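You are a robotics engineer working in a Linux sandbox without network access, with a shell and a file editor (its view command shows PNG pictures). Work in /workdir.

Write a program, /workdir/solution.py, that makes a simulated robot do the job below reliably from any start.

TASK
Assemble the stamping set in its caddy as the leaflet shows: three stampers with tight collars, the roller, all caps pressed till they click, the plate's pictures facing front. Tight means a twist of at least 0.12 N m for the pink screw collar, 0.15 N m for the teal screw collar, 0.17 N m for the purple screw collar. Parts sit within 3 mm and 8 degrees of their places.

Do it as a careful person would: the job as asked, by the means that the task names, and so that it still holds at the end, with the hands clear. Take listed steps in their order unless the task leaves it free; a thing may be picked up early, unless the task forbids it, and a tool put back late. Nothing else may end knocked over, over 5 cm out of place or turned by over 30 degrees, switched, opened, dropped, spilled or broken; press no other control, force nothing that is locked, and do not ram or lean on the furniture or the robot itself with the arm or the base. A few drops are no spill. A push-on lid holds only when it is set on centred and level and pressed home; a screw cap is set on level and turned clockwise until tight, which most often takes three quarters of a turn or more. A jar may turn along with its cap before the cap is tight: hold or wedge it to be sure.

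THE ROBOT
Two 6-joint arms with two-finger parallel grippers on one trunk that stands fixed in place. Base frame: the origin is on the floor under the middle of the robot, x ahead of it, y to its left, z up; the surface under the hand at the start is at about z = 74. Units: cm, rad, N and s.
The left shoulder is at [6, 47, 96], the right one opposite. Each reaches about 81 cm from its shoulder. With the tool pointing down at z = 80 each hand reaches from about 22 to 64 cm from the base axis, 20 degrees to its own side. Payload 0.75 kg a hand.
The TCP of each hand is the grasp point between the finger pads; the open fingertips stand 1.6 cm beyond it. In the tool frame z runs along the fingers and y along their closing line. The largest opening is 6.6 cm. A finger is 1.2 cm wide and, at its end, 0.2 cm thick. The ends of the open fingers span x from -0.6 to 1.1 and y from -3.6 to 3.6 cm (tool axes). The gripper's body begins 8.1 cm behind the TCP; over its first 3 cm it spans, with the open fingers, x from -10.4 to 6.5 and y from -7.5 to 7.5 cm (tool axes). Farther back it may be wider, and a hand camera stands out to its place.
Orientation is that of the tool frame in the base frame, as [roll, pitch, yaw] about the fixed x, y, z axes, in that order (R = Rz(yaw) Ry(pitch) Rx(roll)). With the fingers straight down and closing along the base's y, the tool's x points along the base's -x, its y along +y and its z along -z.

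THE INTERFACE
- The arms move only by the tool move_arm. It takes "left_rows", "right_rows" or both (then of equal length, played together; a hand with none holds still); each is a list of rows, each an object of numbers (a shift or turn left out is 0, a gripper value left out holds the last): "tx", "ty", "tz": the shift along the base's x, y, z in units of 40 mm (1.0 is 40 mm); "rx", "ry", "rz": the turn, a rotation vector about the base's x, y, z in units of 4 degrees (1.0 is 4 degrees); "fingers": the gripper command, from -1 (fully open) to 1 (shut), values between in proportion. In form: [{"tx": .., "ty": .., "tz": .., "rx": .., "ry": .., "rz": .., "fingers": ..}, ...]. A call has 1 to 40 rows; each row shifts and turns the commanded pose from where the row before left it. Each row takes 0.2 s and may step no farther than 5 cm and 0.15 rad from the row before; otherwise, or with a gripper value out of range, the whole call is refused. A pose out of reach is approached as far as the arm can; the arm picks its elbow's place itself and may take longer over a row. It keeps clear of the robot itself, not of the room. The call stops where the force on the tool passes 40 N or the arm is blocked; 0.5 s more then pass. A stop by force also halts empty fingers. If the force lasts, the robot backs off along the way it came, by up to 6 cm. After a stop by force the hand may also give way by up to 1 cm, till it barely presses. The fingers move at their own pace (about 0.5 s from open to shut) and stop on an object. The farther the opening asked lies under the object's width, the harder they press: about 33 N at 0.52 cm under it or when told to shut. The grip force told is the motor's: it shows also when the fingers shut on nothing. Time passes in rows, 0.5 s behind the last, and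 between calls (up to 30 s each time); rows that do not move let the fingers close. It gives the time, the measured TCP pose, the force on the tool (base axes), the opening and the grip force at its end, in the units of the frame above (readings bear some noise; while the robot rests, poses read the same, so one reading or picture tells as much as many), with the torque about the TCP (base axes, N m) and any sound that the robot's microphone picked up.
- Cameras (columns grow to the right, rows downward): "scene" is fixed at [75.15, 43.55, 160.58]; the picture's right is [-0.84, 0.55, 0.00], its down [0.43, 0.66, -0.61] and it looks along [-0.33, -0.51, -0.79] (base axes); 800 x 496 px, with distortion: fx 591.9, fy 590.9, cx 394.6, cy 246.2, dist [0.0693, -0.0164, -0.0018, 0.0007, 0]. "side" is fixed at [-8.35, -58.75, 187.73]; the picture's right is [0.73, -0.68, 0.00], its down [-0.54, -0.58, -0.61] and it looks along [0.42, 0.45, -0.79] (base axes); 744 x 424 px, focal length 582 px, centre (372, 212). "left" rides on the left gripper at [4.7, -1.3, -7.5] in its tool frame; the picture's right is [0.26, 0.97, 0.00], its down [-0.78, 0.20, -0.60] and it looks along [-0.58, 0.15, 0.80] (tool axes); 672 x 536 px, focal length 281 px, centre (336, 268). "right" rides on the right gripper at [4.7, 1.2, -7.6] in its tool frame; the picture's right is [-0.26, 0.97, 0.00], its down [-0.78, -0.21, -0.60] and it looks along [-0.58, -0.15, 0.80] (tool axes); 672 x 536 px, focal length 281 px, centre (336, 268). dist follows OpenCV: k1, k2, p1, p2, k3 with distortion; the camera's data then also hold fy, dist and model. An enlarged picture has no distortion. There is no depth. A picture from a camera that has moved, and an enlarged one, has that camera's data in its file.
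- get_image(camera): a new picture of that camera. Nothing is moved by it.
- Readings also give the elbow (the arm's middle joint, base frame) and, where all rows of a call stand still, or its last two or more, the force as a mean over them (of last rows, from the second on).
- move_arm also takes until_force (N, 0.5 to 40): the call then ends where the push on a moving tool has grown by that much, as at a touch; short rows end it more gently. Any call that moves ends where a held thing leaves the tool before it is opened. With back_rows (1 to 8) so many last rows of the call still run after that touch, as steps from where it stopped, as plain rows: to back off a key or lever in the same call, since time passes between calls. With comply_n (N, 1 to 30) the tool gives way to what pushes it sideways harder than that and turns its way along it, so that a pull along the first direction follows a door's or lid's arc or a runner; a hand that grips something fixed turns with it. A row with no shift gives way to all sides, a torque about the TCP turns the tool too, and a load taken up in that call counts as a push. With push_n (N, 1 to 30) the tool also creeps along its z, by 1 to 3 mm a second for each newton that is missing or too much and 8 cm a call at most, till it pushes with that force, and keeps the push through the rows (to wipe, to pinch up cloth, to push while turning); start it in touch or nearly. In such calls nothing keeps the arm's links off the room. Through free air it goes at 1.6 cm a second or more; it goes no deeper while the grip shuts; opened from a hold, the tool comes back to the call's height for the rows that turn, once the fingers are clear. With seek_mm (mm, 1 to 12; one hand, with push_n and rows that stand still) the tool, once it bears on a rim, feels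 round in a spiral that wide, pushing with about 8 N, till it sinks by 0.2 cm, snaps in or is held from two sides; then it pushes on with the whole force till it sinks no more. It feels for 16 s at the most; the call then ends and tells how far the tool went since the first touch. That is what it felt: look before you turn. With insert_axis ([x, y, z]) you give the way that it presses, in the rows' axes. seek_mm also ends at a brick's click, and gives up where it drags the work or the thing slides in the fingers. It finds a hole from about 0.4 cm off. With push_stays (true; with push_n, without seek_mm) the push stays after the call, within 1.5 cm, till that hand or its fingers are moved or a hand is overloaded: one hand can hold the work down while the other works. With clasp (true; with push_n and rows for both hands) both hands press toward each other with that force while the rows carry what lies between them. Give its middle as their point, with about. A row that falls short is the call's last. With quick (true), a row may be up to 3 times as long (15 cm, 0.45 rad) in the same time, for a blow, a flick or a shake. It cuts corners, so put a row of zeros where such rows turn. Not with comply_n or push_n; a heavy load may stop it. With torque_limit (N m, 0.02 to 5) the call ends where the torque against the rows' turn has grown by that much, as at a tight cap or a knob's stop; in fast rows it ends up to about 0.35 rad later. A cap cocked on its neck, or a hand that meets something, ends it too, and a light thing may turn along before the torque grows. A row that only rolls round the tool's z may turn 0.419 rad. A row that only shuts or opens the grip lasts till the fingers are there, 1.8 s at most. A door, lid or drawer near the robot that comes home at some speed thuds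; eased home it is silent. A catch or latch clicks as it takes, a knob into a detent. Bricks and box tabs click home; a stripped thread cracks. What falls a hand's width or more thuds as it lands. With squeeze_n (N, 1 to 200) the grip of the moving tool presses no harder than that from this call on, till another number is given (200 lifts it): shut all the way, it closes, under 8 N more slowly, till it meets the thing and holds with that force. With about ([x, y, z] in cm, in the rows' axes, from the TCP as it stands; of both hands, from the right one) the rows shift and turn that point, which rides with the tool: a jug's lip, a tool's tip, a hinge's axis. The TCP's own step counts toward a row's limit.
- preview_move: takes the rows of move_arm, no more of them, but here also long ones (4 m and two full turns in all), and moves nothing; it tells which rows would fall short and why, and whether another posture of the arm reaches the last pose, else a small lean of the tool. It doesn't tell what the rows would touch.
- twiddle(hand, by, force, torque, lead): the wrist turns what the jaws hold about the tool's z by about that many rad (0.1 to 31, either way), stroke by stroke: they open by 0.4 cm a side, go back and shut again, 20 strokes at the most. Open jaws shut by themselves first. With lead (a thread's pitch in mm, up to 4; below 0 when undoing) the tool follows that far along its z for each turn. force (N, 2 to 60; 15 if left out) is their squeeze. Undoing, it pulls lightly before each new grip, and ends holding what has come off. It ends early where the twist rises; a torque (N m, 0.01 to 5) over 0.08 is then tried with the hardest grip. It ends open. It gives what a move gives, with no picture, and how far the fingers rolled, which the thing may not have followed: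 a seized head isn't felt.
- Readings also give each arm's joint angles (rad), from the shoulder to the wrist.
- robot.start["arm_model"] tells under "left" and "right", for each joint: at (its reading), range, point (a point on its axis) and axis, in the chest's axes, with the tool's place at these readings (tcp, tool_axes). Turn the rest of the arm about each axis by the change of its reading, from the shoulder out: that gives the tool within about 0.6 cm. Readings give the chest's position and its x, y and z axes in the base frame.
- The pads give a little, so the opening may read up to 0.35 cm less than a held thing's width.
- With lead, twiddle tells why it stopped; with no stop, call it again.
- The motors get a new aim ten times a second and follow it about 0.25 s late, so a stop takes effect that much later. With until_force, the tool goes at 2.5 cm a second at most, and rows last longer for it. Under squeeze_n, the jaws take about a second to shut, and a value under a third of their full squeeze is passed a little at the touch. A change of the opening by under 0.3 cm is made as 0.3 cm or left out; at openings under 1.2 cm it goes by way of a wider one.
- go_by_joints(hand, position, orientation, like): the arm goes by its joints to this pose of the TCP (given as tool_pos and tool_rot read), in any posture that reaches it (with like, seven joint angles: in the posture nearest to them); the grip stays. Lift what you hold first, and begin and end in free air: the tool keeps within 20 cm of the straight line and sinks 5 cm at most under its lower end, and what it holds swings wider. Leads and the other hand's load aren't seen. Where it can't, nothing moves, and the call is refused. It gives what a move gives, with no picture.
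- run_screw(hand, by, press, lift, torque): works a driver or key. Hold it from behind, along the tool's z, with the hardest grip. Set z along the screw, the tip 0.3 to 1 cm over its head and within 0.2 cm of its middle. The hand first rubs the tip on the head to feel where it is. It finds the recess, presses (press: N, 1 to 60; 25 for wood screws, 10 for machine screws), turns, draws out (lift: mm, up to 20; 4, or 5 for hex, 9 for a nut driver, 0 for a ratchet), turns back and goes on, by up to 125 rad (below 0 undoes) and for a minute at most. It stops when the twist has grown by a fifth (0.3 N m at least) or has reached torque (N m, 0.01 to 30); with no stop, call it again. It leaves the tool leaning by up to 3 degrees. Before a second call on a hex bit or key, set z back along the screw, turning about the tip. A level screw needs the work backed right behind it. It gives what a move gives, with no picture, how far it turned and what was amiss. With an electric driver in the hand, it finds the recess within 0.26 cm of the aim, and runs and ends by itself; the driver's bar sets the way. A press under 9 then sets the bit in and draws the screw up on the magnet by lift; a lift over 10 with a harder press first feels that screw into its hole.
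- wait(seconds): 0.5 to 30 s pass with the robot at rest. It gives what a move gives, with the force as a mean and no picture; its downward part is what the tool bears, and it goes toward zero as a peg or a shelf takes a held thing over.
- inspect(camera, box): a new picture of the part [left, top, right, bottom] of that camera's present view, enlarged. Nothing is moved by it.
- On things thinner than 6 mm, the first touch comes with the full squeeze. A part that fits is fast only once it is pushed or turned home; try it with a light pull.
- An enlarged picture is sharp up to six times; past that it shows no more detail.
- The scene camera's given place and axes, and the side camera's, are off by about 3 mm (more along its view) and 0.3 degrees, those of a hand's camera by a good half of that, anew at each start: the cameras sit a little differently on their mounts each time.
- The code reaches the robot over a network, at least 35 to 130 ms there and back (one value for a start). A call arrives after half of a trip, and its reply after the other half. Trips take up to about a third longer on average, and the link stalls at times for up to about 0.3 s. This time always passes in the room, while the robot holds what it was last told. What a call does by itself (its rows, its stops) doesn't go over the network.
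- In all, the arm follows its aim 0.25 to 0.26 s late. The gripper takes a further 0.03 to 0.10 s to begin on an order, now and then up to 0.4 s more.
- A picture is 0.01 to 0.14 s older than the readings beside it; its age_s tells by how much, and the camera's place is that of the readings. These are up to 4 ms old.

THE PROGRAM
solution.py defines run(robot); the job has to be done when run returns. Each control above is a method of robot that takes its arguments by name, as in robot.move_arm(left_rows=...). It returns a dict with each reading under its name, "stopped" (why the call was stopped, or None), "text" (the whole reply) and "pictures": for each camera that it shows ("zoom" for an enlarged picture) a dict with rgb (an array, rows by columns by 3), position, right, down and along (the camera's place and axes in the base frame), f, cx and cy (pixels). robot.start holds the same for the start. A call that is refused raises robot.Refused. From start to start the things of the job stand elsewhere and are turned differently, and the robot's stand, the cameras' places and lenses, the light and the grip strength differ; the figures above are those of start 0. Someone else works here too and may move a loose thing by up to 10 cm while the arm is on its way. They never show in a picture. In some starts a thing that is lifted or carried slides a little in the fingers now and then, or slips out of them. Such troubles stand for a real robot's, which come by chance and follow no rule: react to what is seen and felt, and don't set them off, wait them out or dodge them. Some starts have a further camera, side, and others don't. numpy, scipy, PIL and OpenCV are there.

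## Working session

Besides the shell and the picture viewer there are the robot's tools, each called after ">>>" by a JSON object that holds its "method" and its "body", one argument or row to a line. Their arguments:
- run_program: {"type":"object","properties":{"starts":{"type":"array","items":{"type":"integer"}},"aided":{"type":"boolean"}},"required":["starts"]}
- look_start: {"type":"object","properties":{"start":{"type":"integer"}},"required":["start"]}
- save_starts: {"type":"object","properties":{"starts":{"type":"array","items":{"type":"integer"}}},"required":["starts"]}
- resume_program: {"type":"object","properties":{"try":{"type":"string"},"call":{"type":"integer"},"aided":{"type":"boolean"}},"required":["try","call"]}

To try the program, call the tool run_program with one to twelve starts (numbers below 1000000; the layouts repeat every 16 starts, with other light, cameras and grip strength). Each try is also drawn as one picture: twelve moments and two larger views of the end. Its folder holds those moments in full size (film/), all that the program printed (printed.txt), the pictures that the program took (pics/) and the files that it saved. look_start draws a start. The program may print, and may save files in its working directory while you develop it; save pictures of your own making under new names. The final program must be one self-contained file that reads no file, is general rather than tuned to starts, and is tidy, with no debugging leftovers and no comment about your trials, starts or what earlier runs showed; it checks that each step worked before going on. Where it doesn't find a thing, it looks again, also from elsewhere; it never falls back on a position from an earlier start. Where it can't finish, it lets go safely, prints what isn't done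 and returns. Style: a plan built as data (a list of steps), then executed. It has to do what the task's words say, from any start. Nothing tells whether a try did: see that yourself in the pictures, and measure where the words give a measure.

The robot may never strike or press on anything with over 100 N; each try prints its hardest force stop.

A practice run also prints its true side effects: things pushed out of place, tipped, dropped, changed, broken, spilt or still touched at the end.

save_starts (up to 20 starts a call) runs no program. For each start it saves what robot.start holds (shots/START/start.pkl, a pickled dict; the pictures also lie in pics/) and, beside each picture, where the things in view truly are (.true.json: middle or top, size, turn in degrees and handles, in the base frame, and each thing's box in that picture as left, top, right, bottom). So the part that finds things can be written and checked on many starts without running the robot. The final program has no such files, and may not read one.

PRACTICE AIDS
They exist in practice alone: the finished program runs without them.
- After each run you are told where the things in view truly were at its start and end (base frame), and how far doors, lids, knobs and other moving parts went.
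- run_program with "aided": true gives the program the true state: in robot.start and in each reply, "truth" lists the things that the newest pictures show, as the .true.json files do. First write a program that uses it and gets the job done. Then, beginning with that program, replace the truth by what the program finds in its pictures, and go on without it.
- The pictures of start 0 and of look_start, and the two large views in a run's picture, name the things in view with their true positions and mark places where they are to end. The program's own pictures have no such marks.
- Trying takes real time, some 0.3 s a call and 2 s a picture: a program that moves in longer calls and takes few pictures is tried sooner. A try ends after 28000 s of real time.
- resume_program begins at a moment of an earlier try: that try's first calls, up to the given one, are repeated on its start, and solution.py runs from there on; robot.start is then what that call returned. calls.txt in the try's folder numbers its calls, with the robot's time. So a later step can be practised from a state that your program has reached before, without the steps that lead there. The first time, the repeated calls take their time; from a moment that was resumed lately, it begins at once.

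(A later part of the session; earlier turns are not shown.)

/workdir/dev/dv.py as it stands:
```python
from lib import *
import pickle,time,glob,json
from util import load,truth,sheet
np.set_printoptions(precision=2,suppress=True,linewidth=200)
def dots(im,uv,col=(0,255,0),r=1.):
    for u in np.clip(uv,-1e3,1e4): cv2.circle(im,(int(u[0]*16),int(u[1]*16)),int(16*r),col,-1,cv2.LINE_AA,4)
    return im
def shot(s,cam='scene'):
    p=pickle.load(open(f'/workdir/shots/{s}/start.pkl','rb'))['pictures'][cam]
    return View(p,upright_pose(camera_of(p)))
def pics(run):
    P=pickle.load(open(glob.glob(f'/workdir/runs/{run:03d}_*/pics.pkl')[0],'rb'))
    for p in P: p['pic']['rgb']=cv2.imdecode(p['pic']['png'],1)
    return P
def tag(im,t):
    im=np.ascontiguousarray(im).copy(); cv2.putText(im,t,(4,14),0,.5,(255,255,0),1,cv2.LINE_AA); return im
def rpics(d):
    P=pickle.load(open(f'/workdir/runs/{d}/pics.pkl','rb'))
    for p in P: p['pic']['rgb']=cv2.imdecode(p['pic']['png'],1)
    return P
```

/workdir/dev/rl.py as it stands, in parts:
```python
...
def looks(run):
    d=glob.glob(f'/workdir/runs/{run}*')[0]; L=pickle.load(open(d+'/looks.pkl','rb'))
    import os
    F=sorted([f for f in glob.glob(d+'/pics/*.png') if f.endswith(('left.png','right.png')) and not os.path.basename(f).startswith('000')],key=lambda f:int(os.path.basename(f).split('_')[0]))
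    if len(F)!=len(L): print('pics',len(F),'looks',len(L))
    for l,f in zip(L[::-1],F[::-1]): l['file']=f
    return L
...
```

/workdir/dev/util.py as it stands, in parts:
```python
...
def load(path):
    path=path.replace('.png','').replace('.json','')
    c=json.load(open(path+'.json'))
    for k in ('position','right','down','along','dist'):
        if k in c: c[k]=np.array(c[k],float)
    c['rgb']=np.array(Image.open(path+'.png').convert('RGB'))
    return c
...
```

```bash
cd /workdir; cat src/40_parts.py src/45_scene.py dev/rec.py
```

```text
# ---------------------------------------------------------------- the parts
# A part's frame lies in the middle of its underside, z along its axis.

RING_POINTS = 48


def ring(radius, height, count=RING_POINTS, phase=0.0):
    return radius * compass(phase + np.arange(count) * 2 * np.pi / count) + height * Z


def frustum(low, low_radius, high, high_radius=None):
    return np.r_[ring(low_radius, low), ring(low_radius if high_radius is None else high_radius, high)]


@dataclass
class Grip:
    """Where the pads may close on a part, the width there and a dislike of it.

    The pads' middle may lie aside along the part's y, or stay short of its axis; they may come askew.
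    """
    height: float
    width: float
    cost: float = 0.0
    aside: float = 0.0
    short: float = 0.0
    skew: float = 0.0


@dataclass
class Shape:
    """A stack of convex pieces, from the bottom up.

    Rims (height, radius, which way they face) show inside its outline; rests are the tilts,
    in degrees, at which it stays put on a table; symmetry is the least spin that changes nothing.
    """
    kind: str
    colour: str
    height: float
    pieces: list
    rims: list
    grips: list
    rests: tuple
    symmetry: float = 0.0
    bore: float = 0.0

    def __post_init__(self):
        self.points = np.concatenate(self.pieces)
        self.radius = norm(self.points[:, :2], axis=1).max()
        self.middle, self.extent = Z * self.height / 2, np.hypot(self.radius, self.height / 2)
        self.spans = np.array([(p[:, 2].min(), p[:, 2].max(), norm(p[:, :2], axis=1).max()) for p in self.pieces])

    def middle_at(self, pose):
        return pose[..., :3, 3] + pose[..., :3, 2] * self.height / 2

    def alike(self, first, second):
        """Whether two poses are much the same."""
        return norm(self.middle_at(first) - self.middle_at(second)) < 1.5 and first[:3, 2] @ second[:3, 2] > 0.9

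    def carry_along(self, tool, before, after):
        """A tool pose moved with the part from one measurement to the next; spin about its axis does not count."""
        if self.kind == 'plate':
            return after @ inv(before) @ tool
        tilting = turn(unit(np.cross(before[:3, 2], after[:3, 2])), angle_between(before[:3, 2], after[:3, 2]))
        return shift(self.middle_at(after)) @ tilting @ shift(-self.middle_at(before)) @ tool

    def resting(self, spot, tilt, yaw):
        """The pose in which it rests on this spot with its top leaning toward the yaw."""
        leaning = turn(Z, yaw) @ turn(Y, tilt) @ shift(-self.middle)
        return shift(spot - apply(leaning, self.points)[:, 2].min() * Z) @ leaning


def barrel_shape(colour, radius):
    corner, waist = (radius - 0.2) / np.cos(np.pi / 6), radius - 0.31
    pieces = [np.r_[ring(corner, 0.07, 6, np.pi / 6), ring(corner, 1.57, 6, np.pi / 6)], frustum(1.57, waist, 2.8),
              frustum(2.8, waist, 3.92, radius), frustum(3.92, radius, 5.1)]
    return Shape('barrel', colour, 5.2, pieces, [(5.1, radius - 0.195, 1)],
                 [Grip(4.4, 2 * radius), Grip(0.9, 2 * radius - 0.2, 4.0)], (0, 87, 180), np.pi / 3)


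def jelly_shape(radius):
    body = radius - 0.2
    pieces = [frustum(0.08, radius, 0.79), frustum(0.79, body, 2.08), frustum(2.08, body, 2.33, 0.67 * body),
              frustum(2.33, 0.67 * body, 2.5, 0.1 * body)]
    return Shape('jelly', 'pale', 2.5, pieces, [(0.79, radius, 1), (0.79, body, 1)],
                 [Grip(1.8, 2 * body), Grip(1.6, 2 * body, 0.7, short=0.35)], (0, 99, 180))


def collar_shape(colour, radius):
    pieces = [frustum(0.01, radius, 1.11), frustum(1.11, radius - 0.505, 1.57)]
    return Shape('collar', colour, 1.6, pieces, [(1.57, radius - 0.795, 1), (0.01, radius - 0.28, -1)],
                 [Grip(0.95, 2 * radius), Grip(1.1, 2 * radius, 0.5), Grip(0.55, 2 * radius, 2.0, short=0.25)],
                 (0, 90, 180), bore=radius - 0.795)


def cap_shape(colour, radius, height, bore):
    body = np.r_[frustum(0.02, radius, height - 0.12), ring(radius - 0.13, height)]
    grips = [Grip(h, 2 * radius, 2 * abs(h - 0.65 * height)) for h in (1.05, 1.3)] + [Grip(0.45 * height, 2 * radius, 2.0, short=0.3)]
    return Shape('cap', colour, height, [body], [(0.02, bore, -1)], grips, (0, 90, 180))


def plate_shape():
    corners = [ring(0.4, 0, 16)[:, [2, 0, 1]] + [x, y, z]
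               for x, y, z in itertools.product((-0.1, 0.1), (-2.6, 2.6), (0.4, 5.6))]
    return Shape('plate', 'blue', 6.0, [np.concatenate(corners)], [],
                 [Grip(4.9, 0.2, 0.5, side) for side in (-0.8, 0.8)] + [Grip(5.0, 0.2, 1.0, side) for side in (-2.0, 2.0)],
                 (90, 270), 2 * np.pi)


def all_shapes():
    shapes = {}
    for colour, radius in (('pink', 1.3), ('teal', 1.7), ('purple', 2.1)):
        shapes[colour + ' barrel'] = barrel_shape(colour, radius)
        shapes[colour + ' jelly'] = jelly_shape(radius - 0.295)
        shapes[colour + ' collar'] = collar_shape(colour, radius + 0.32)
        shapes[colour + ' cap'] = cap_shape(colour, radius + 0.155, 1.97, radius - 0.1)
    handle = [np.r_[ring(0.75, 0.0), frustum(0.15, 0.895, 5.6)], frustum(5.6, 1.9, 5.9),
              np.r_[frustum(5.9, 0.795, 10.55), ring(0.6, 10.75)], frustum(10.75, 0.39, 11.56)]
    shapes['handle'] = Shape('handle', 'yellow', 11.6, handle, [],
                             [Grip(7.4, 1.6), Grip(8.6, 1.6, 0.5), Grip(3.4, 1.8, 1.0)], (0, 80, 103))
    shapes['roll'] = Shape('roll', 'pale', 4.8, [frustum(0.02, 1.8, 4.78)], [(4.78, 0.95, 1), (0.02, 0.95, -1)],
                           [Grip(2.6, 3.6), Grip(3.6, 3.6, 0.4)], (0, 90), bore=0.95)
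    shapes['end cap'] = cap_shape('yellow', 1.495, 1.2, 0.5)
    shapes['plate'] = plate_shape()
    return shapes


SHAPES = all_shapes()


def outlines(view, shape, pose):
    """Each piece's outline in the picture: its corners in space and in pixels."""
    result = []
    for piece in shape.pieces:
        points = apply(pose, piece)
        pixels = view.project(points)
        order = cv2.convexHull(pixels.astype(np.float32), returnPoints=False)[:, 0]
        result.append((points[order], pixels[order]))
    return result


def depth_inside(corners, pixels):
    """How far the pixels lie inside a convex outline."""
    inward = unit(np.roll(corners, -1, 0) - corners)[:, ::-1] * [-1, 1]
    return (pixels @ inward.T - (corners * inward).sum(1)).min(1)


def part_edges(shape, spacing=3.0):
    """The edge model of a part: its outline and the rims that face the camera."""
    def model(view, pose):
        hulls = outlines(view, shape, pose)
        eye_height = apply(inv(pose), view.eye[None])[0, 2]
        step = max(spacing, view.scale(pose[:3, 3]) * 0.1)
        points, normals, style = [], [], []
        for index, (corners, pixels) in enumerate(hulls):
            sides = np.roll(pixels, -1, 0) - pixels
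            run = np.r_[0, np.cumsum(norm(sides, axis=1))]
            places = np.arange(step / 2, run[-1], step)
            side = np.searchsorted(run, places) - 1
            share = ((places - run[side]) / (run[side + 1] - run[side]))[:, None]
            along = corners[side] * (1 - share) + np.roll(corners, -1, 0)[side] * share
            outward = unit(sides[side])[:, ::-1] * [1, -1]
            beside = view.project(along) + outward
            free = np.ones(len(side), bool)
            for other, (_, outline) in enumerate(hulls):
                if other != index:
                    free &= depth_inside(outline, beside) < -0.3
            points.append(along[free])
            normals.append(outward[free])
            style.append(np.full(free.sum(), OUTLINE))
        for height, radius, facing in shape.rims:
            if (eye_height - height) * facing > 0.3 * norm(view.eye - pose[:3, 3]):
                rim = apply(pose, ring(radius, height, 32))
                outward = rim - apply(pose, height * Z[None])
                points.append(rim)
                normals.append(picture_normals(view, rim, np.cross(pose[:3, 2], outward), outward))
                style.append(np.full(len(rim), CREASE))
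        return Edges(np.concatenate(points), np.concatenate(normals), np.concatenate(style), shape.colour)
    return model


# ---------------------------------------------------------------- the scene

# Fixtures in the caddy's frame: middle and half sizes.
BOARD_TOP = -CADDY_HEIGHT
CADDY_BOX = (np.array([0, 0, BOARD_TOP / 2]), np.r_[CADDY_HALF, CADDY_HEIGHT / 2])
BOARD_BOX = (np.r_[BOARD_MIDDLE, BOARD_TOP - BOARD_HEIGHT / 2], np.r_[BOARD_HALF, BOARD_HEIGHT / 2])
PLATE_HOLDER = (np.array([-16.1, -9.5, BOARD_TOP + 0.7]), np.array([1.2, 4.0, 0.7]))
HANDLE_BLOCK = (np.array([5.5, -27.5, BOARD_TOP + 1.0]), np.array([1.8, 1.8, 1.0]))
ROBOT_BENCH = (shift([0, 0, 60]), np.array([20.5, 100, 23.5]))
BOX_CORNERS = np.array(list(itertools.product((-1, 1), repeat=3)))


def outside_distance(excess):
    return norm(np.maximum(excess, 0), axis=-1) + np.minimum(excess.max(-1), 0)


def box_distance(pose, half, points):
    return outside_distance(np.abs((points - pose[:3, 3]) @ pose[:3, :3]) - half)


def shape_distance(shape, pose, points):
    if shape.kind == 'plate':
        return box_distance(pose @ shift(shape.middle), np.abs(shape.points - shape.middle).max(0), points)
    local = (points - pose[:3, 3]) @ pose[:3, :3]
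    out, up = norm(local[..., :2], axis=-1), local[..., 2]
    return np.min([outside_distance(np.stack([out - radius, np.maximum(low - up, up - high)], -1))
                   for low, high, radius in shape.spans], 0)


@dataclass(eq=False)
class Part:
    """A part, where it was last seen (None if lost) and how surely, and whether it is in its place.

    Its berths are the poses, off the ground or in a holder, in which it may be expected.
    """
    name: str
    shape: Shape
    pose: np.ndarray = None
    score: float = 0.0
    placed: bool = False
    berths: list = field(default_factory=list)

    @property
    def middle(self):
        return self.shape.middle_at(self.pose)


class Scene:
    """The caddy, the board (in the frame that the caddy had at first), the leaflet and the parts."""

    def __init__(self, caddy):
        self.caddy, self.board, self.leaflet = caddy, caddy, None
        self.parts = {name: Part(name, shape) for name, shape in SHAPES.items()}
        self.parts['plate'].berths.append(caddy @ shift(np.r_[PLATE_HOLDER[0][:2], BOARD_TOP]))

    def fixture(self, box):
        return (self.caddy if box is CADDY_BOX else self.board) @ shift(box[0]), box[1]

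    def slide_caddy(self, pose):
        """Takes note that the caddy has slid, with what stands in it."""
        moved = make_pose(np.r_[pose[:2, 3], self.caddy[2, 3]], set_upright(pose))
        for part in self.standing():
            if part.placed:
                part.pose = moved @ inv(self.caddy) @ part.pose
        self.caddy = moved

    def standing(self, but=()):
        return [part for part in self.parts.values() if part.pose is not None and part not in but]

    def inset(self, box, point):
        """How far a point lies inside a fixture, seen from above."""
        pose, half = self.fixture(box)
        return (half - np.abs((point - pose[:3, 3]) @ pose[:3, :3]))[..., :2].min(-1)

    def ground(self, point):
        """The spot under a point on the caddy, the board or the table."""
        drop = (0.0 if self.inset(CADDY_BOX, point) > 0 else CADDY_HEIGHT if self.inset(BOARD_BOX, point) > 0
                else CADDY_HEIGHT + BOARD_HEIGHT)
        return np.r_[point[:2], self.caddy[2, 3] - drop]

    def leaflet_box(self):
        leaning = self.leaflet @ turn(Y, LEAFLET_LEAN) @ shift([0.5, 0, 15])
        return leaning, np.array([0.6, LEAFLET_HALF + 0.5, 15])

    def over_ground(self, points, stack=()):
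        """Distances to the table, the board, the caddy and the parts of this stack."""
        distances = [points[..., 2] - self.caddy[2, 3] + CADDY_HEIGHT + BOARD_HEIGHT]
        distances += [box_distance(*self.fixture(box), points) for box in (CADDY_BOX, BOARD_BOX)]
        return np.min(distances + [shape_distance(part.shape, part.pose, points) for part in stack], 0)

    def to_obstacles(self, points, but=(), far=3.0):
        """Distances, up to far, to everything that stands on the ground."""
        distances = np.full(points.shape[:-1], far)
        boxes = [self.fixture(PLATE_HOLDER), self.fixture(HANDLE_BLOCK), ROBOT_BENCH]
        for box in boxes + ([] if self.leaflet is None else [self.leaflet_box()]):
            distances = np.minimum(distances, box_distance(*box, points))
        for part in self.standing(but):
            near = ((points - part.middle) ** 2).sum(-1) < (part.shape.extent + far) ** 2
            distances[near] = np.minimum(distances[near], shape_distance(part.shape, part.pose, points[near]))
        return distances

    def cover(self, view, parts, margin, mask):
        for part in parts:
            for piece in part.shape.pieces:
                view.hide(apply(part.pose, piece), margin * view.scale(part.middle) + 1, mask)

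    def cover_box(self, view, box, margin, mask, value=0):
        pose, half = box
        view.hide(apply(pose, BOX_CORNERS * (half + margin)), 0, mask, value)

    def mark_zones(self, view):
        """Numbers the things that lie behind the parts in a view."""
        boxes = [self.fixture(box) for box in (BOARD_BOX, PLATE_HOLDER, HANDLE_BLOCK, CADDY_BOX)]
        for zone, box in enumerate(([] if self.leaflet is None else [self.leaflet_box()]) + boxes, 1):
            self.cover_box(view, box, 0, view.zones, zone)


import pickle, time, json, traceback, os
np.set_printoptions(precision=2, suppress=True, linewidth=220)
NAMES={'pink stamper barrel':'pink barrel','teal stamper barrel':'teal barrel','purple stamper barrel':'purple barrel','small jelly head':'pink jelly','medium jelly head':'teal jelly','large jelly head':'purple jelly','pink screw collar':'pink collar','teal screw collar':'teal collar','purple screw collar':'purple collar','pink dust cap':'pink cap','teal dust cap':'teal cap','purple dust cap':'purple cap','roller handle':'handle','refill roll':'roll','yellow end cap':'end cap','winter picture plate':'plate'}
class D:
    busy=None; dirty=set(); n=0; tr={}; looks=[]; log=None; A=None; off=np.zeros(3); cfg={}; troubles=[]; notes=[]
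def say(*a): print(*a,file=D.log,flush=True)
def wrapm(cls,name,before=None,after=None):
    raw=cls.__dict__[name]; static=isinstance(raw,staticmethod); f=getattr(cls,name)
    def g(*a,**k):
        if before: before(*a,**k)
        r=f(*a,**k)
        if after: after(r,*a,**k)
        return r
    setattr(cls,name,staticmethod(g) if static else g)
def terr(part,pose=None):
    t=D.tr.get(part.name); pose=part.pose if pose is None else pose
    if not t or pose is None: return ''
    e=part.shape.middle_at(pose)-D.off-t['centre']; s=' err %s tilt %.0f/%d'%(e,np.degrees(np.arccos(np.clip(pose[2,2],-1,1))),t['tilt'])
    if part.shape.kind=='barrel' and t['tilt']<30: s+=' dyaw %.0f'%wrap(np.degrees(heading(pose[:3,0]))-t['yaw']-30,60)
    return s
def on_call(r,link,control,**k):
    D.n+=1
    if 'truth' in r:
        for t in r['truth']:
            n=NAMES.get(t['name'],t['name']); o=D.tr.get(n); D.tr[n]=t
            if o and n!=D.busy and n not in D.dirty and (norm(np.subtract(t['centre'],o['centre']))>.45 or abs(t['tilt']-o['tilt'])>10): say('   #%d MOVED'%D.n,n,o['centre'],o['tilt'],'->',t['centre'],t['tilt'])
            if n!=D.busy: D.dirty.discard(n)
    h=[l for l in r.get('text','').split('\n') if l.startswith('heard') or 'short' in l]
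    if r.get('stopped') or h: say('   #%d'%D.n,control,'STOP' if r.get('stopped') else '',(r.get('stopped') or '')[:110],' / '.join(h)[:150])
wrapm(Link,'call',after=on_call)
def snapshot(A): return {n:(None if p.pose is None else p.pose.copy(),p.placed,p.score) for n,p in A.scene.parts.items()}
def on_look(v,A,h):
    D.looks.append(dict(n=D.n,hand=h.name,pose=v.pose,tool=h.pose,opening=h.opening,parts=snapshot(A),truth=dict(D.tr),caddy=A.scene.caddy,leaflet=A.scene.leaflet,held=h.part and h.part.name,off=D.off,q=h.q))
    e=twist_to(h.model.predict(h.q)[0],v.pose)
    if not h.model.sightings or not np.allclose(h.model.sightings[-1][0],h.q): say('   #%d look %s: not registered'%(D.n,h.name))
    elif norm(e[:3])>.25: say('   #%d look %s fix'%(D.n,h.name),e[:3],np.degrees(e[3:]))
wrapm(Rig,'look',after=on_look)
def on_caddy(A,*a,**k):
    c=A.scene.caddy[:3,3]; D.off=c-np.r_[np.round((c[:2]-[53.5,-2])/5)*5+[53.5,-2],77.2]; D.t=time.time()
def on_survey(r,A,*a,**k):
    say(' #%d survey %.0fs'%(D.n,time.time()-D.t),'caddy',A.scene.caddy[:3,3],'leaflet',None if A.scene.leaflet is None else A.scene.leaflet[:2,3])
    for n,p in A.scene.parts.items():
        t=D.tr.get(n)
        if p.placed: continue
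        if p.pose is None: say('    LOST',n,t and t['centre'])
        elif p.score<.7 or p.pose[2,2]<.98 or (t and norm(p.middle-D.off-t['centre'])>.6): say('    %s %s s%.2f az %.0f'%(n,p.middle,p.score,np.degrees(heading(p.pose[:3,2]))),terr(p))
wrapm(Rig,'survey',on_caddy,on_survey)
wrapm(Rig,'locate',after=lambda r,A,h,p,*a,**k: say('  #%d locate s%.2f'%(D.n,p.score),p.middle,terr(p)))
wrapm(Rig,'measure_held',after=lambda r,A,h,v,**k: say('  #%d held s%.2f sup%.2f w%.2f'%(D.n,r.score,r.support,h.opening),'foot',h.hold[:3,3],terr(h.part)))
import sys
def caller(k=3): return sys._getframe(k).f_code.co_name
def on_fit(r,F,v,p,pose,*a,**k):
    if caller() in('line_up','tighten','check_seated','judge','<genexpr>'): say('  #%d %s %s s%.2f sup%.2f moved'%(D.n,caller(),p.name,r.score,r.support),r.pose[:3,3]-pose[:3,3],terr(p,r.pose))
wrapm(Finder,'fit_standing',after=on_fit); wrapm(Finder,'fit_berthed',after=on_fit)
def on_pick(A,p,*a): D.busy=p.name; D.dirty.add(p.name)
wrapm(Assembler,'pick',on_pick); wrapm(Assembler,'square_up',on_pick)
def on_down(r,h,T,rise):
    e=(apply(h.pose,PAD[None])-apply(T,PAD[None]))[0]
    if norm(e)>.25 or D.cfg.get('verbose'): say('  #%d down'%D.n,e,h.q,'F',h.reading('contact_force'))
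wrapm(Assembler,'come_down',after=on_down)
wrapm(Assembler,'back_off',lambda A:setattr(D,'busy',None))
def resid(h):
    m,half=sticking(h.intent); return ((h.q-(h.aim+m-h.side*half))*1e3).round()
def after_restate(r,h):
    if D.cfg.get('verbose') or not r or abs(resid(h)-D.r0).max()>12: say('     restate',r,h.name,D.r0,'->',resid(h))
wrapm(Hand,'restate',lambda h:setattr(D,'r0',resid(h)),after_restate)
def tool_text(h,T): return '%s tilt %.0f az %.0f camz %.1f q %s'%(h.name,np.degrees(np.arccos(-T[2,2])),np.degrees(heading(T[:3,2])),T[2,0],h.solve(T))
wrapm(Route,'choose_grasp',lambda R:setattr(D,'t',time.time()),lambda g,R: say('  grasp',tool_text(g.hand,g.tool),'h%.1f'%g.grip.height,'skew %.0f'%np.degrees(g.grip.skew) if g.grip.skew else '','rise %.1f'%g.rise,len(R.places),'%.1fs'%(time.time()-D.t)))
wrapm(Route,'choose_place',after=lambda r,R,h,g,P: say('  place','NONE' if r[0] is None else ('seat' if r[0].is_seat else 'rest %s up %s v%.1f'%(r[1][:3,3],r[1][:3,2],r[0].value))+' '+tool_text(h,r[1]@inv(h.hold))))
_land=Hand.land
def land(h,goal,point=PAD,*a,**k):
    n=D.n; _land(h,goal,point,*a,**k); e=(apply(h.pose,point[None])-apply(goal,point[None]))[0]
    if norm(e[:2])>.15 or D.cfg.get('verbose'): say('     land',(D.n-n)//2,e,'trim',(h.trim*1e3).round())
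Hand.land=land
wrapm(Assembler,'lower',lambda A,h,p,g: say('  #%d lower from'%D.n,(h.pose@h.hold)[:3,3]-g[:3,3],np.degrees(twist_to(g,h.pose@h.hold)[3:]).round(1)),
      lambda r,A,h,p,g: say('  #%d lowered'%D.n,r,(h.pose@h.hold)[:3,3]-g[:3,3],'F',h.reading('contact_force')))
wrapm(Assembler,'resistance',after=lambda r,h: D.notes.append('%.2f'%r))
def on_stroke(r,A,h,c,*a): say('  #%d stroke %.0f w%.2f'%(D.n,np.degrees(A.turned[c]),h.opening),' '.join(D.notes),'TIGHT' if r else ''); D.notes.clear()
wrapm(Assembler,'stroke',after=on_stroke)
def save_state(A,i):
    hs=[({k:v for k,v in h.__dict__.items() if k not in('link','model','part')},h.model.__dict__) for h in A.hands]
    pickle.dump((D.n,hs,A.scene.caddy,A.scene.leaflet,snapshot(A),[PLAN.index(s) for s in A.done],{p.name:v for p,v in A.turned.items()},A.fixed_cameras,D.off,D.tr,[p.name for p in A.fast],{n:p.berths for n,p in A.scene.parts.items()}),open(f'state{i}_{D.n}.pkl','wb'))
def load_state(robot,path):
    D.n,hs,cad,lf,snap,done,turned,cams,D.off,D.tr,*more=pickle.load(open(path,'rb'))
    A=Assembler.__new__(Assembler); A.link=Link(robot); A.hands=[]; A.fixed_cameras=cams
    for a,b in hs:
        h=Hand.__new__(Hand); h.__dict__.update(a); h.link=A.link; h.part=None; h.model=ArmModel.__new__(ArmModel); h.model.__dict__.update(b); A.hands.append(h)
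    A.scene=Scene(cad); A.scene.leaflet=lf; A.finder=Finder(A.scene)
    for n,(pose,pl,sc) in snap.items(): p=A.scene.parts[n]; p.pose,p.placed,p.score=pose,pl,sc
    A.tries=Counter(); A.fast={A.scene.parts[n] for n in (more[0] if more else [])}
    if more:
        for n,b in more[1].items(): A.scene.parts[n].berths=b
    A.done={PLAN[i] for i in done}; A.turned={A.scene.parts[n]:v for n,v in turned.items()}; A.prepare=lambda:None
    return A
class Halt(Exception): pass
def wrap_action(name):
    f=getattr(Assembler,name)
    def g(A,step):
        i=PLAN.index(step)
        if i<D.cfg.get('first',0) or i in D.cfg.get('skip',[]): return
        if step.stage>D.cfg.get('last',99): raise Halt()
        D.busy=step.part if name!='put' else None; save_state(A,i); say('STEP %d %s %s #%d t%.0f'%(i,name,step.part,D.n,A.link.reading['time']))
        try: f(A,step)
        except Trouble as t:
            say(' TROUBLE #%d'%D.n,t); D.troubles.append('%d#%d %s'%(i,D.n,str(t)[:70]))
            if len(D.troubles)>=D.cfg.get('troubles',99): raise Halt()
            raise
        t=D.tr.get(step.part)
        if t: say('  => truth',t['centre'],'tilt',t['tilt'],'yaw',t['yaw'],'off seat',np.array(t['centre'])+D.off-A.seat_of(step)[:3,3]-A.scene.parts[step.part].shape.middle)
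    setattr(Assembler,name,g)
for _n in('put','tighten','press'): wrap_action(_n)
def run(robot):
    D.log=open('log.txt','w'); D.cfg=CFG; t0=time.time()
    D.tr={NAMES.get(t['name'],t['name']):t for t in robot.start.get('truth',[])}
    A=load_state(robot,CFG['state']) if CFG.get('state') else Assembler(robot)
    try: A.assemble()
    except Halt: pass
    except Exception: say(traceback.format_exc()); print(traceback.format_exc()[-600:])
    for h in A.hands:
        if not h.parked: print('not parked',h.name)
    pickle.dump(D.looks,open('looks.pkl','wb'))
    print('done',len(A.done),'of',len(PLAN),'calls',D.n,'real %.0f'%(time.time()-t0),D.troubles)
```

```bash
cd /workdir; cat src/46_find.py
```

```text
# ---------------------------------------------------------------- finding parts

SURE_SCORE, FAIR_SCORE, LEAST_SCORE = 0.75, 0.58, 0.42


@dataclass
class Sighting:
    """A fitted pose, how well it explains the picture in all, and the share of its edges that showed."""
    pose: np.ndarray
    score: float
    support: float = 0.0


def fill(mask, view, points, value):
    corners = cv2.convexHull(np.clip(view.project(points), -1e3, 1e4).astype(np.float32))
    return cv2.fillConvexPoly(mask, np.round(corners * 16).astype(np.int32), value, cv2.LINE_8, 4)


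def silhouette(view, shape, pose):
    """The pixels in which a part shows its colour."""
    mask = np.zeros_like(view.clear)
    for piece in shape.pieces:
        fill(mask, view, apply(pose, piece), 1)
    if shape.bore:
        ends = [fill(np.zeros_like(mask), view, apply(pose, ring(shape.bore, height)), 1) for height in (0.3, shape.height)]
        mask &= 1 - (ends[0] & ends[1])
    if shape.kind == 'plate' and apply(inv(pose), view.eye[None])[0, 0] < -0.1:
        face = (shape.points[shape.points[:, 0] < 0] - shape.middle) * [1, 0.97, 0.97] + shape.middle
        fill(mask, view, apply(pose, face), 0)
    return mask


def template(view, shape, pose):
    """Weights that give the mean inside a part's silhouette less the mean just round it."""
    inside = silhouette(view, shape, pose)
    width = 2 * int(0.45 * view.fineness) + 1
    around = cv2.dilate(inside, cv2.getStructuringElement(cv2.MORPH_ELLIPSE, (width, width))) - inside
    return (inside / max(inside.sum(), 1) - around / max(around.sum(), 1)).astype(np.float32)


def overlap(view, shape, pose, unlike):
    """How well a part's colour fills its silhouette and, where unlike things lie behind, ends there: 1 at best."""
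    weights, evidence = template(view, shape, pose) * view.clear, view.evidence(shape.colour)
    inside, around = np.maximum(weights, 0), np.maximum(-weights, 0) * unlike
    return (inside * evidence).sum() / max(inside.sum(), 0.4) - (around * evidence).sum() / max(around.sum(), 0.4)


def slide_to_match(view, shape, pose, reach):
    """Slides a part level, by up to reach, to where its silhouette matches best."""
    weights = template(view, shape, pose)
    left, top, width, height = cv2.boundingRect((weights != 0).astype(np.uint8))
    if not width:
        return Sighting(pose, -1.0)
    steps = int(reach * view.fineness)
    evidence = np.where(view.clear, view.evidence(shape.colour), np.float32(0.35))
    evidence = np.pad(evidence, steps)[top:top + height + 2 * steps, left:left + width + 2 * steps]
    scores = cv2.matchTemplate(evidence, weights[top:top + height, left:left + width], cv2.TM_CCORR)
    _, score, _, best = cv2.minMaxLoc(scores)
    middle = shape.middle_at(pose)
    return Sighting(shift(view.on_level(view.project(middle) + np.array(best) - steps, middle[2]) - middle) @ pose, score)


def fit_plate(view, shape, pose, freedom, pivot):
    """Fits the plate by its blue face and rim as a whole, since it is too thin to show two edges."""
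    def placed(amounts):
        return nudge(shift(pivot), freedom @ amounts) @ shift(-pivot) @ pose

    def blurred(image, width):
        return cv2.GaussianBlur(image * near, (0, 0), max(width * view.fineness, 0.7))

    def likeness(amounts, seen, width):
        drawn = blurred(silhouette(view, shape, placed(amounts)), width)
        return (drawn * seen).sum() ** 2 / ((drawn ** 2).sum() * (seen ** 2).sum() + 1.0)

    near = np.zeros_like(view.clear)
    view.hide(apply(pose, shape.points), 2.0 * view.fineness, near, 1)
    near = (near * view.clear).astype(np.float32)
    random, best, spread = np.random.default_rng(0), np.zeros(freedom.shape[1]), np.eye(freedom.shape[1])
    for width in (0.3, 0.25, 0.2, 0.15, 0.1, 0.08, 0.06, 0.06):
        seen = blurred(view.evidence(shape.colour), width)
        trials = np.r_[best[None], best + random.standard_normal((60, len(best))) @ spread.T]
        scores = np.array([likeness(amounts, seen, width) - 0.004 * amounts @ amounts for amounts in trials])
        elite = trials[np.argsort(-scores)[:10]]
        best, spread = elite[0], np.linalg.cholesky(np.cov(elite.T) + 0.004 * np.eye(len(best)))
    return Sighting(placed(best), scores.max(), scores.max())


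class Finder:
    """Measures the parts' poses in views of the scene."""

    def __init__(self, scene):
        self.scene = scene

    def window(self, view, part, point, half, fineness):
        """A crop about a point in which the known things in front of it are blanked."""
        crop = view.crop(point, half, fineness)
        self.scene.mark_zones(crop)
        in_front = [other for other in self.scene.standing([part])
                    if norm(other.middle - view.eye) < norm(point - view.eye) and norm((other.middle - point)[:2]) > 1.5]
        self.scene.cover(crop, in_front, 0.1, crop.clear)
        return crop

    def close_window(self, view, part, pose):
        shape = part.shape
        return self.window(view, part, shape.middle_at(pose), shape.extent + 2.5, 24)

    def unlike(self, crop, part):
        """The pixels in which no other known thing has the part's colour."""
        mask, colour = np.ones_like(crop.clear), part.shape.colour
        self.scene.cover(crop, [other for other in self.scene.standing([part]) if other.shape.colour == colour], 0.1, mask)
        if part.shape.kind == 'barrel':
            crop.hide(apply(self.scene.caddy, np.r_[SOCKETS[colour], 0] + ring(SOCKET_SIZES[colour] * 1.15, 0, 6, np.pi / 6)), 1, mask)
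        return mask

    def edges_in_scene(self, part, unlike):
        """The edge model of a part, less what is hidden and with due regard to things of its colour."""
        caddy, others, outline = self.scene.caddy, self.scene.standing([part]), part_edges(part.shape)

        def model(view, pose):
            edges = outline(view, pose)
            shown = (edges.points[:, 2] > caddy[2, 3] + 0.15) | (self.scene.inset(CADDY_BOX, edges.points) < 0)
            rays = edges.points[:, None] + unit(view.eye - edges.points)[:, None] * np.arange(0.15, 8, 0.3)[:, None]
            for other in others:
                if norm((other.middle - part.shape.middle_at(pose))[:2]) < 2:
                    shown &= shape_distance(other.shape, other.pose, rays).min(1) > 0.04
            beside = view.sample(unlike, view.project(edges.points) + 3 * edges.normals)
            style = np.where(beside, edges.style, CREASE)
            return Edges(edges.points[shown], edges.normals[shown], style[shown], edges.colour)
        return model

    def showing_plate(self, shape, pose):
        """The plate less what is sunk in a slot."""
        foot = pose[:3, 3]
        tops = [self.scene.fixture(box)[0][2, 3] + box[1][2] for box in (PLATE_HOLDER, CADDY_BOX)
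                if self.scene.inset(box, foot) > 0 and pose[2, 2] > 0.9]
        sunk = np.clip(max(tops, default=foot[2]) - foot[2], 0, 2)
        return replace(shape, pieces=[np.maximum(shape.points, [-np.inf, -np.inf, sunk])])

    def refine(self, crop, part, pose, freedom, reach, pivot=None):
        """Fits a part that may be off the pose by reach cm, and scores the fit."""
        shape = part.shape
        pivot = shape.middle_at(pose) if pivot is None else pivot
        if shape.kind == 'plate':
            return fit_plate(crop, self.showing_plate(shape, pose), pose, freedom, pivot)
        finest = max(2.0, 0.08 * crop.fineness)
        reaches = [r for r in reach * crop.fineness * 0.65 ** np.arange(6) if r > finest] + [finest] * 2
        unlike = self.unlike(crop, part)
        fit = fit_edges([crop], self.edges_in_scene(part, unlike), pose, freedom, reaches, pivot)
        support = fit.support * min(1.0, fit.count / 25)
        return Sighting(fit.pose, 0.5 * support + 0.5 * overlap(crop, shape, fit.pose, unlike), support)

    def rest_freedom(self, part, pose):
        """How far a resting part may be off a pose; more where it may lean on the board's edge."""
        middle = part.shape.middle_at(pose)
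        leaning = min(abs(self.scene.inset(box, middle)) for box in (BOARD_BOX, CADDY_BOX)) < part.shape.radius + 1
        lying = abs(pose[2, 2]) < 0.7
        tilt = 0.12 if leaning else 0.04 if lying else 0.015
        return np.diag([0.5, 0.5, 0.35 if leaning else 0.12, tilt, tilt, 0.25])

    def rests(self, shape, point):
        """The ways in which a part may rest at a point, in groups that look alike."""
        spot = self.scene.ground(point)
        groups = []
        for tilt in rad(shape.rests):
            period = shape.symmetry if abs(np.cos(tilt)) > 0.9 else 2 * np.pi
            groups.append([shape.resting(spot, tilt, yaw) for yaw in np.arange(0, max(period - 0.01, 0.01), rad(15))])
        if abs(self.scene.inset(BOARD_BOX, spot)) < shape.radius + 0.5:
            inward = np.diff(self.scene.inset(BOARD_BOX, spot + 0.01 * np.array([[-X, X], [-Y, Y], [Z, Z]])))[:, 0]
            foot = np.r_[spot[:2], self.scene.caddy[2, 3] + BOARD_TOP - BOARD_HEIGHT / 2]
            over_edge = shift(foot) @ turn(unit(np.cross(inward, Z)), BOARD_HEIGHT / (1.6 * shape.radius)) @ shift(-spot)
            groups.append([over_edge @ pose for pose in groups[0]])
        return groups

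    def fit_standing(self, view, part, pose, play=1.0):
        """Fits a part that should stand in this pose in a slot or on a stack, with the play that it has there."""
        foot = np.r_[pose[:2, 3], min(pose[2, 3] + 0.7, self.scene.caddy[2, 3] - 1.2)]
        freedom = np.diag([0.05, 0.05, 0.04, 0.02, 0.02, 0.03 * (part.shape.kind == 'barrel')]) * play
        if part.shape.kind == 'plate':
            freedom = np.diag([0.15, 0.15, 0.1, 0.012, 0.06, 0.012]) * play ** 0.5
        return self.refine(self.close_window(view, part, pose), part, pose, freedom, 0.3 * play ** 0.5, foot)

    def fit_berthed(self, view, part, berth):
        """Fits a part in a berth, where it may also sit askew."""
        straight = self.fit_standing(view, part, berth)
        if straight.score > SURE_SCORE:
            return straight
        freedom = np.diag([0.4, 0.4, 0.4, 0.15, 0.15, 0.2 * bool(part.shape.symmetry)])
        askew = self.refine(self.close_window(view, part, berth), part, shift(0.3 * Z) @ berth, freedom, 1.0)
        askew.score -= 0.08
        return max(straight, askew, key=lambda s: s.score)

    def fit_resting(self, view, part, pose, reach):
        """Fits a loose part near a pose; one that is not upright has to fit the better."""
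        for berth in part.berths:
            if part.shape.alike(berth, pose):
                return self.fit_berthed(view, part, berth)
        crop = self.close_window(view, part, pose)
        pose = slide_to_match(crop, part.shape, pose, reach).pose
        sighting = self.refine(crop, part, pose, self.rest_freedom(part, pose), 0.45)
        sighting.score -= 0.0 if pose[2, 2] > 0.9 else 0.03 if pose[2, 2] > -0.9 else 0.08
        return sighting

    def identify(self, view, part, point, reach, thorough=False):
        """The best sighting of a loose part within reach of a point."""
        shape = part.shape
        coarse = self.window(view, part, point, shape.extent + reach + 2.5, 9)
        starts = []
        for group in self.rests(shape, point):
            matches = sorted((slide_to_match(coarse, shape, pose, reach) for pose in group), key=lambda s: -s.score)
            starts += matches[:1] + [s for s in matches if s.pose[:3, 2] @ matches[0].pose[:3, 2] < -0.5][:1]
            starts += matches[1:4] if thorough and len(group) == 4 else []
        least = max(0.2, max(start.score for start in starts) - (0.3 if thorough else 0.15))
        sightings = [Sighting(None, 0.0)] + [self.fit_berthed(view, part, berth) for berth in part.berths
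                                             if thorough and norm(shape.middle_at(berth) - point) < reach + 1]
        for start in starts:
            if start.score > least:
                middle = shape.middle_at(start.pose)
                pose = shift(self.settle(view, middle, self.scene.ground(point)[2]) - middle) @ start.pose
                sightings.append(self.fit_resting(view, part, pose, 0.6))
        return max(sightings, key=lambda s: s.score)

    def settle(self, view, middle, assumed):
        """Moves a point along its ray, if the ground under it is not at the assumed height."""
        for drop in (CADDY_HEIGHT, CADDY_HEIGHT + BOARD_HEIGHT, 0.0):
            height = self.scene.caddy[2, 3] - drop
            moved = view.on_level(view.project(middle), middle[2] + height - assumed)
            if abs(self.scene.ground(moved)[2] - height) < 0.01:
                return moved
        return middle

    def seeds(self, view, colour):
        """Spots on and about the board where something of this colour may be."""
        scene, fineness = self.scene, 5
        free = view.clear.copy()
        scene.cover(view, scene.standing(), 0.3, free)
        if colour == 'pale':
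            for box in (PLATE_HOLDER, HANDLE_BLOCK):
                scene.cover_box(view, scene.fixture(box), 0.2, free)
        for colour_in_socket, socket in SOCKETS.items():
            view.hide(apply(scene.caddy, np.r_[socket, 0] + ring(1.2 * SOCKET_SIZES[colour_in_socket], 0)), 1, free)
        if scene.leaflet is not None:
            scene.cover_box(view, scene.leaflet_box(), -0.3, free)
        x, y = np.meshgrid(np.arange(-28, 26, 1 / fineness), np.arange(-47, 47, 1 / fineness), indexing='ij')
        spots = apply(scene.board, np.dstack([x, y, np.full_like(x, BOARD_TOP + 1.2)]))
        pixels = view.project(spots)
        rgb = cv2.GaussianBlur(view.rgb, (0, 0), max(0.3, 0.4 * view.scale(scene.caddy[:3, 3]) / fineness))
        inside = (pixels.clip(0, np.array(rgb.shape[1::-1]) - 1.0))
        usable = view.sample(free, pixels) * (view.local(spots)[..., 2] > 2) * (spots[..., 0] > ROBOT_BENCH[1][0])
        chart = Image(view.sample(rgb, inside), fineness)
        scene.mark_zones(view)
        chart.clear, chart.zones = usable.astype(np.uint8), view.zones[tuple(np.moveaxis(inside.astype(int), 2, 0)[::-1])]
        evidence = chart.evidence(colour) * usable
        blobs = cv2.GaussianBlur(evidence, (0, 0), 0.8 * fineness) - cv2.GaussianBlur(evidence, (0, 0), 3 * fineness)
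        peaks = (blobs == cv2.dilate(blobs, np.ones((5 * fineness, 5 * fineness)))) & (blobs > (0.05 if colour == 'blue' else 0.14))
        return spots[peaks][np.argsort(-blobs[peaks])][:8]

    @staticmethod
    def best_views(views, shape, pose):
        """The three views, at most, that show a place best."""
        points, middle = apply(pose, shape.points[::5]), shape.middle_at(pose)
        merits = [view.sample(view.clear, view.project(points)).mean() ** 6 * min(view.scale(middle), 25) for view in views]
        return [views[index] for index in np.argsort(merits)[::-1][:3] if merits[index] >= min(5, max(merits))]

    def confirm(self, views, part, pose):
        """A sighting as the views that show its place best judge it together."""
        sightings = [self.fit_resting(view, part, pose, 0.8) for view in self.best_views(views, part.shape, pose)]
        sightings.sort(key=lambda s: -s.score)
        return Sighting(sightings[0].pose, np.average([s.score for s in sightings], weights=(3, 2, 1)[:len(sightings)]))

    def judge(self, views, part):
        """How well a part that has been put in its place shows there."""
        return max(self.fit_standing(view, part, part.pose, 2.0).score for view in self.best_views(views, part.shape, part.pose))

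    def search(self, view_groups, parts):
        """Looks for lost parts; later groups of views are searched only for what is still in doubt."""
        views = [view for group in view_groups for view in group]
        for colour in (*HUES, 'blue', 'pale'):
            options = {part: [] for part in parts if part.shape.colour == colour}
            for group in view_groups:
                options = {part: known for part, known in options.items() if part.pose is None or part.score < SURE_SCORE}
                for part in options:
                    part.pose = None
                seeds = [(view, seed) for view in group if options for seed in self.seeds(view, colour)]
                for part, known in options.items():
                    found = [self.identify(view, part, seed, 1.5 + 0.35 * part.shape.height) for view, seed in seeds]
                    found += [Sighting(berth, 1.0) for berth in part.berths]
                    for sighting in sorted(found, key=lambda s: -s.score)[:6]:
                        if sighting.score > LEAST_SCORE and not any(part.shape.alike(sighting.pose, s.pose) for s in known):
                            known.append(self.confirm(views, part, sighting.pose))
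                self.share_out(options)

    @staticmethod
    def share_out(options):
        """Gives each part one of its sightings at most, no two in one place, for the highest total score."""
        def total(choice):
            chosen = [(part.shape, sighting) for part, sighting in zip(options, choice) if sighting]
            if any(shape_distance(a, seen_a.pose, b.middle_at(seen_b.pose)) < 0.8
                   for (a, seen_a), (b, seen_b) in itertools.permutations(chosen, 2)):
                return -1.0
            return sum(sighting.score - LEAST_SCORE for _, sighting in chosen)

        shortlists = [[None] + sorted(known, key=lambda s: -s.score)[:4] for known in options.values()]
        for part, sighting in zip(options, max(itertools.product(*shortlists), key=total)):
            if sighting:
                part.pose, part.score = sighting.pose, sighting.score
```

```bash
cd /workdir/dev; cat w1.py; cat rl.py; cat w4.py; ls ../runs | tail -20; python - <<'E'
import pickle
L=pickle.load(open('/workdir/runs/024_start41/looks.pkl','rb'))
print(len(L)); print(L[60]['truth']['pink collar'])
E
```

```text
from rl import *
import re
from collections import defaultdict
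SH={'left':np.array([6,47.]),'right':np.array([6,-47.])}
BASE={'jelly':'barrel','collar':'barrel','cap':'collar'}
R=defaultdict(list)
for st in (32,35,36,37,39,40,41,42,43,46):
    L={l['n']:l for l in looks(f'024_start{st}')}; txt=open(f'/workdir/runs/024_start{st}/log.txt').read()
    for blk in txt.split('  place ')[1:]:
        if not blk.startswith('seat'): continue
        m=re.search(r'#(\d+) lower from.*\n(?:.*\n)*?.*lowered (\w+)',blk)
        if not m: continue
        n=max(k for k in L if k<=int(m.group(1))); l=L[n]; name=l['held']; sh=SHAPES[name]; kind=name.split()[-1]
        if name in('plate','end cap','roll'): continue
        reg='#%d look %s: not reg'%(n,l['hand']) not in txt
        t=l['truth'][name]; e=sh.middle_at(l['parts'][name][0])-l['off']-t['centre']
        col='yellow' if name=='handle' else name.split()[0]
        nominal=apply(l['caddy'],np.r_[SOCKETS[col],0][None])[0]-l['off']
        if kind in BASE:
            b=col+' '+BASE[kind]; tb=l['truth'][b]; eb=nominal-tb['centre']
            fit=apply(l['parts'][b][0],np.array([[0,0,4.95 if BASE[kind]=='barrel' else 1.2]]))[0]-l['off']-nominal
        else: eb=np.zeros(3); fit=np.zeros(3); tb={'tilt':0}
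        u=unit(l['tool'][:2,0]*-1); rs=lambda d:(d[:2]@u,d[:2]@[-u[1],u[0]])
        rel=np.array(t['centre'])-(nominal-eb)
        R[kind,reg].append((m.group(2)=='True',*rs(e-eb),e[2],*rs(fit),*rs(rel),t['tilt'],tb['tilt']))
for k,v in sorted(R.items()):
    v=np.array(v,float); print(k,len(v),'ok',int(v[:,0].sum()),'held err',v[:,1:4].mean(0),v[:,1:4].std(0),'base fit',v[:,4:6].mean(0),v[:,4:6].std(0),'tilt',v[:,8:].mean(0))
    print('    true offset ok:',' '.join('%.2f,%.2f'%tuple(r[6:8]) for r in v if r[0])); print('    fail:',' '.join('%.2f,%.2f(%d,%d)'%tuple(r[6:10]) for r in v if not r[0]))
from dv import *
from util import load
def looks(run):
    d=glob.glob(f'/workdir/runs/{run}*')[0]; L=pickle.load(open(d+'/looks.pkl','rb'))
    import os
    F=sorted([f for f in glob.glob(d+'/pics/*.png') if f.endswith(('left.png','right.png')) and not os.path.basename(f).startswith('000')],key=lambda f:int(os.path.basename(f).split('_')[0]))
    if len(F)!=len(L): print('pics',len(F),'looks',len(L))
    for l,f in zip(L[::-1],F[::-1]): l['file']=f
    return L
def lview(l):
    f=l['file']
    v=View(load(f),l['pose'])
    for side in(-1,1): v.hide(apply(l['tool'],finger_corners(l['opening'],side)),6)
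    return v
def lscene(l):
    sc=Scene(l['caddy']); sc.leaflet=l['leaflet']
    for n,(pose,pl,s) in l['parts'].items(): p=sc.parts[n]; p.pose,p.placed,p.score=pose,pl,s
    return sc
def drawpart(im,v,shape,pose,col=(0,255,0)):
    for _,px in outlines(v,shape,pose): cv2.polylines(im,[np.round(px*16).astype(np.int32)],True,col,1,cv2.LINE_AA,4)
    return im
def up(im,k): return cv2.resize(im,None,fx=k,fy=k,interpolation=cv2.INTER_CUBIC)
from rl import *
import sys,re
class FH: pass
def carries(run,st):
    L=looks(f'{run}_start{st}'); txt=open(f'/workdir/runs/{run}_start{st}/log.txt').read(); held=set(map(int,re.findall(r'#(\d+) held',txt))); out=[]; prev=None
    for l in L:
        if l['held'] and l['n'] in held:
            if prev!=l['held']: out.append([])
            l['reg']='#%d look %s: not reg'%(l['n'],l['hand']) not in txt; out[-1].append(l)
        prev=l['held']
    return out
def replay(c):
    h=FH(); h.hold=inv(c[0]['tool'])@c[0]['parts'][c[0]['held']][0]; h.hold_score=0; rows=[]
    for i,l in enumerate(c):
        R=Rig.__new__(Rig); R.scene=lscene(l); R.finder=Finder(R.scene); h.part=p=R.scene.parts[l['held']]; h.pose=l['tool']; p.pose=h.pose@h.hold
        for n,o in R.scene.parts.items():
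            if o.placed and o.shape.kind in('barrel','jelly','collar') and n!=p.name: o.pose=make_pose(apply(l['caddy'],np.r_[SOCKETS[n.split()[0]],-1.6 if o.shape.kind=='barrel' else 2.8][None])[0],set_upright(o.pose))
        s=R.measure_held(h,lview(l),grounded=i==0); t=l['truth'][p.name]; u=unit(-l['tool'][:2,0]); e=p.middle-l['off']-t['centre']
        rows.append((l['n'],s.score,np.degrees(angle_between(p.pose[:3,2],Z)),t['tilt'],e[:2]@u,e[2],l['reg'],*(h.hold@np.r_[p.shape.middle,1])[[0,2]],np.degrees(np.arctan2(h.hold[0,2],-h.hold[2,2]))))
    return np.array(rows)
if __name__=='__main__':
    A={}
    for st in sys.argv[3:]:
        for c in carries(sys.argv[1],st):
            if sys.argv[2]!='all' and c[0]['held'].split()[-1] not in sys.argv[2].split(','): continue
            r=replay(c); A[st,c[0]['held'],c[0]['n']]=r; bad=abs(r[:,2]-r[:,3])>4.5
            if bad.any(): print(st,c[0]['held'],' '.join('#%d s%.2f %.0f/%.0f'%tuple(x[:4]) for x in r[bad][:5]))
    pickle.dump(A,open('/workdir/tmp/held.pkl','wb'))
020_start25
020_start26
020_start28
020_start31
021_start1
022_start1
023_start12
023_start2
024_start32
024_start35
024_start36
024_start37
024_start38
024_start39
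024_start40
024_start41
024_start42
024_start43
024_start45
024_start46
194
{'name': 'pink screw collar', 'centre': [54.0, -26.0, 75.6], 'size': [3.2, 3.2, 1.6], 'yaw': -90.0, 'tilt': 0, 'foot_top_z': [74.8, 76.4]}
```

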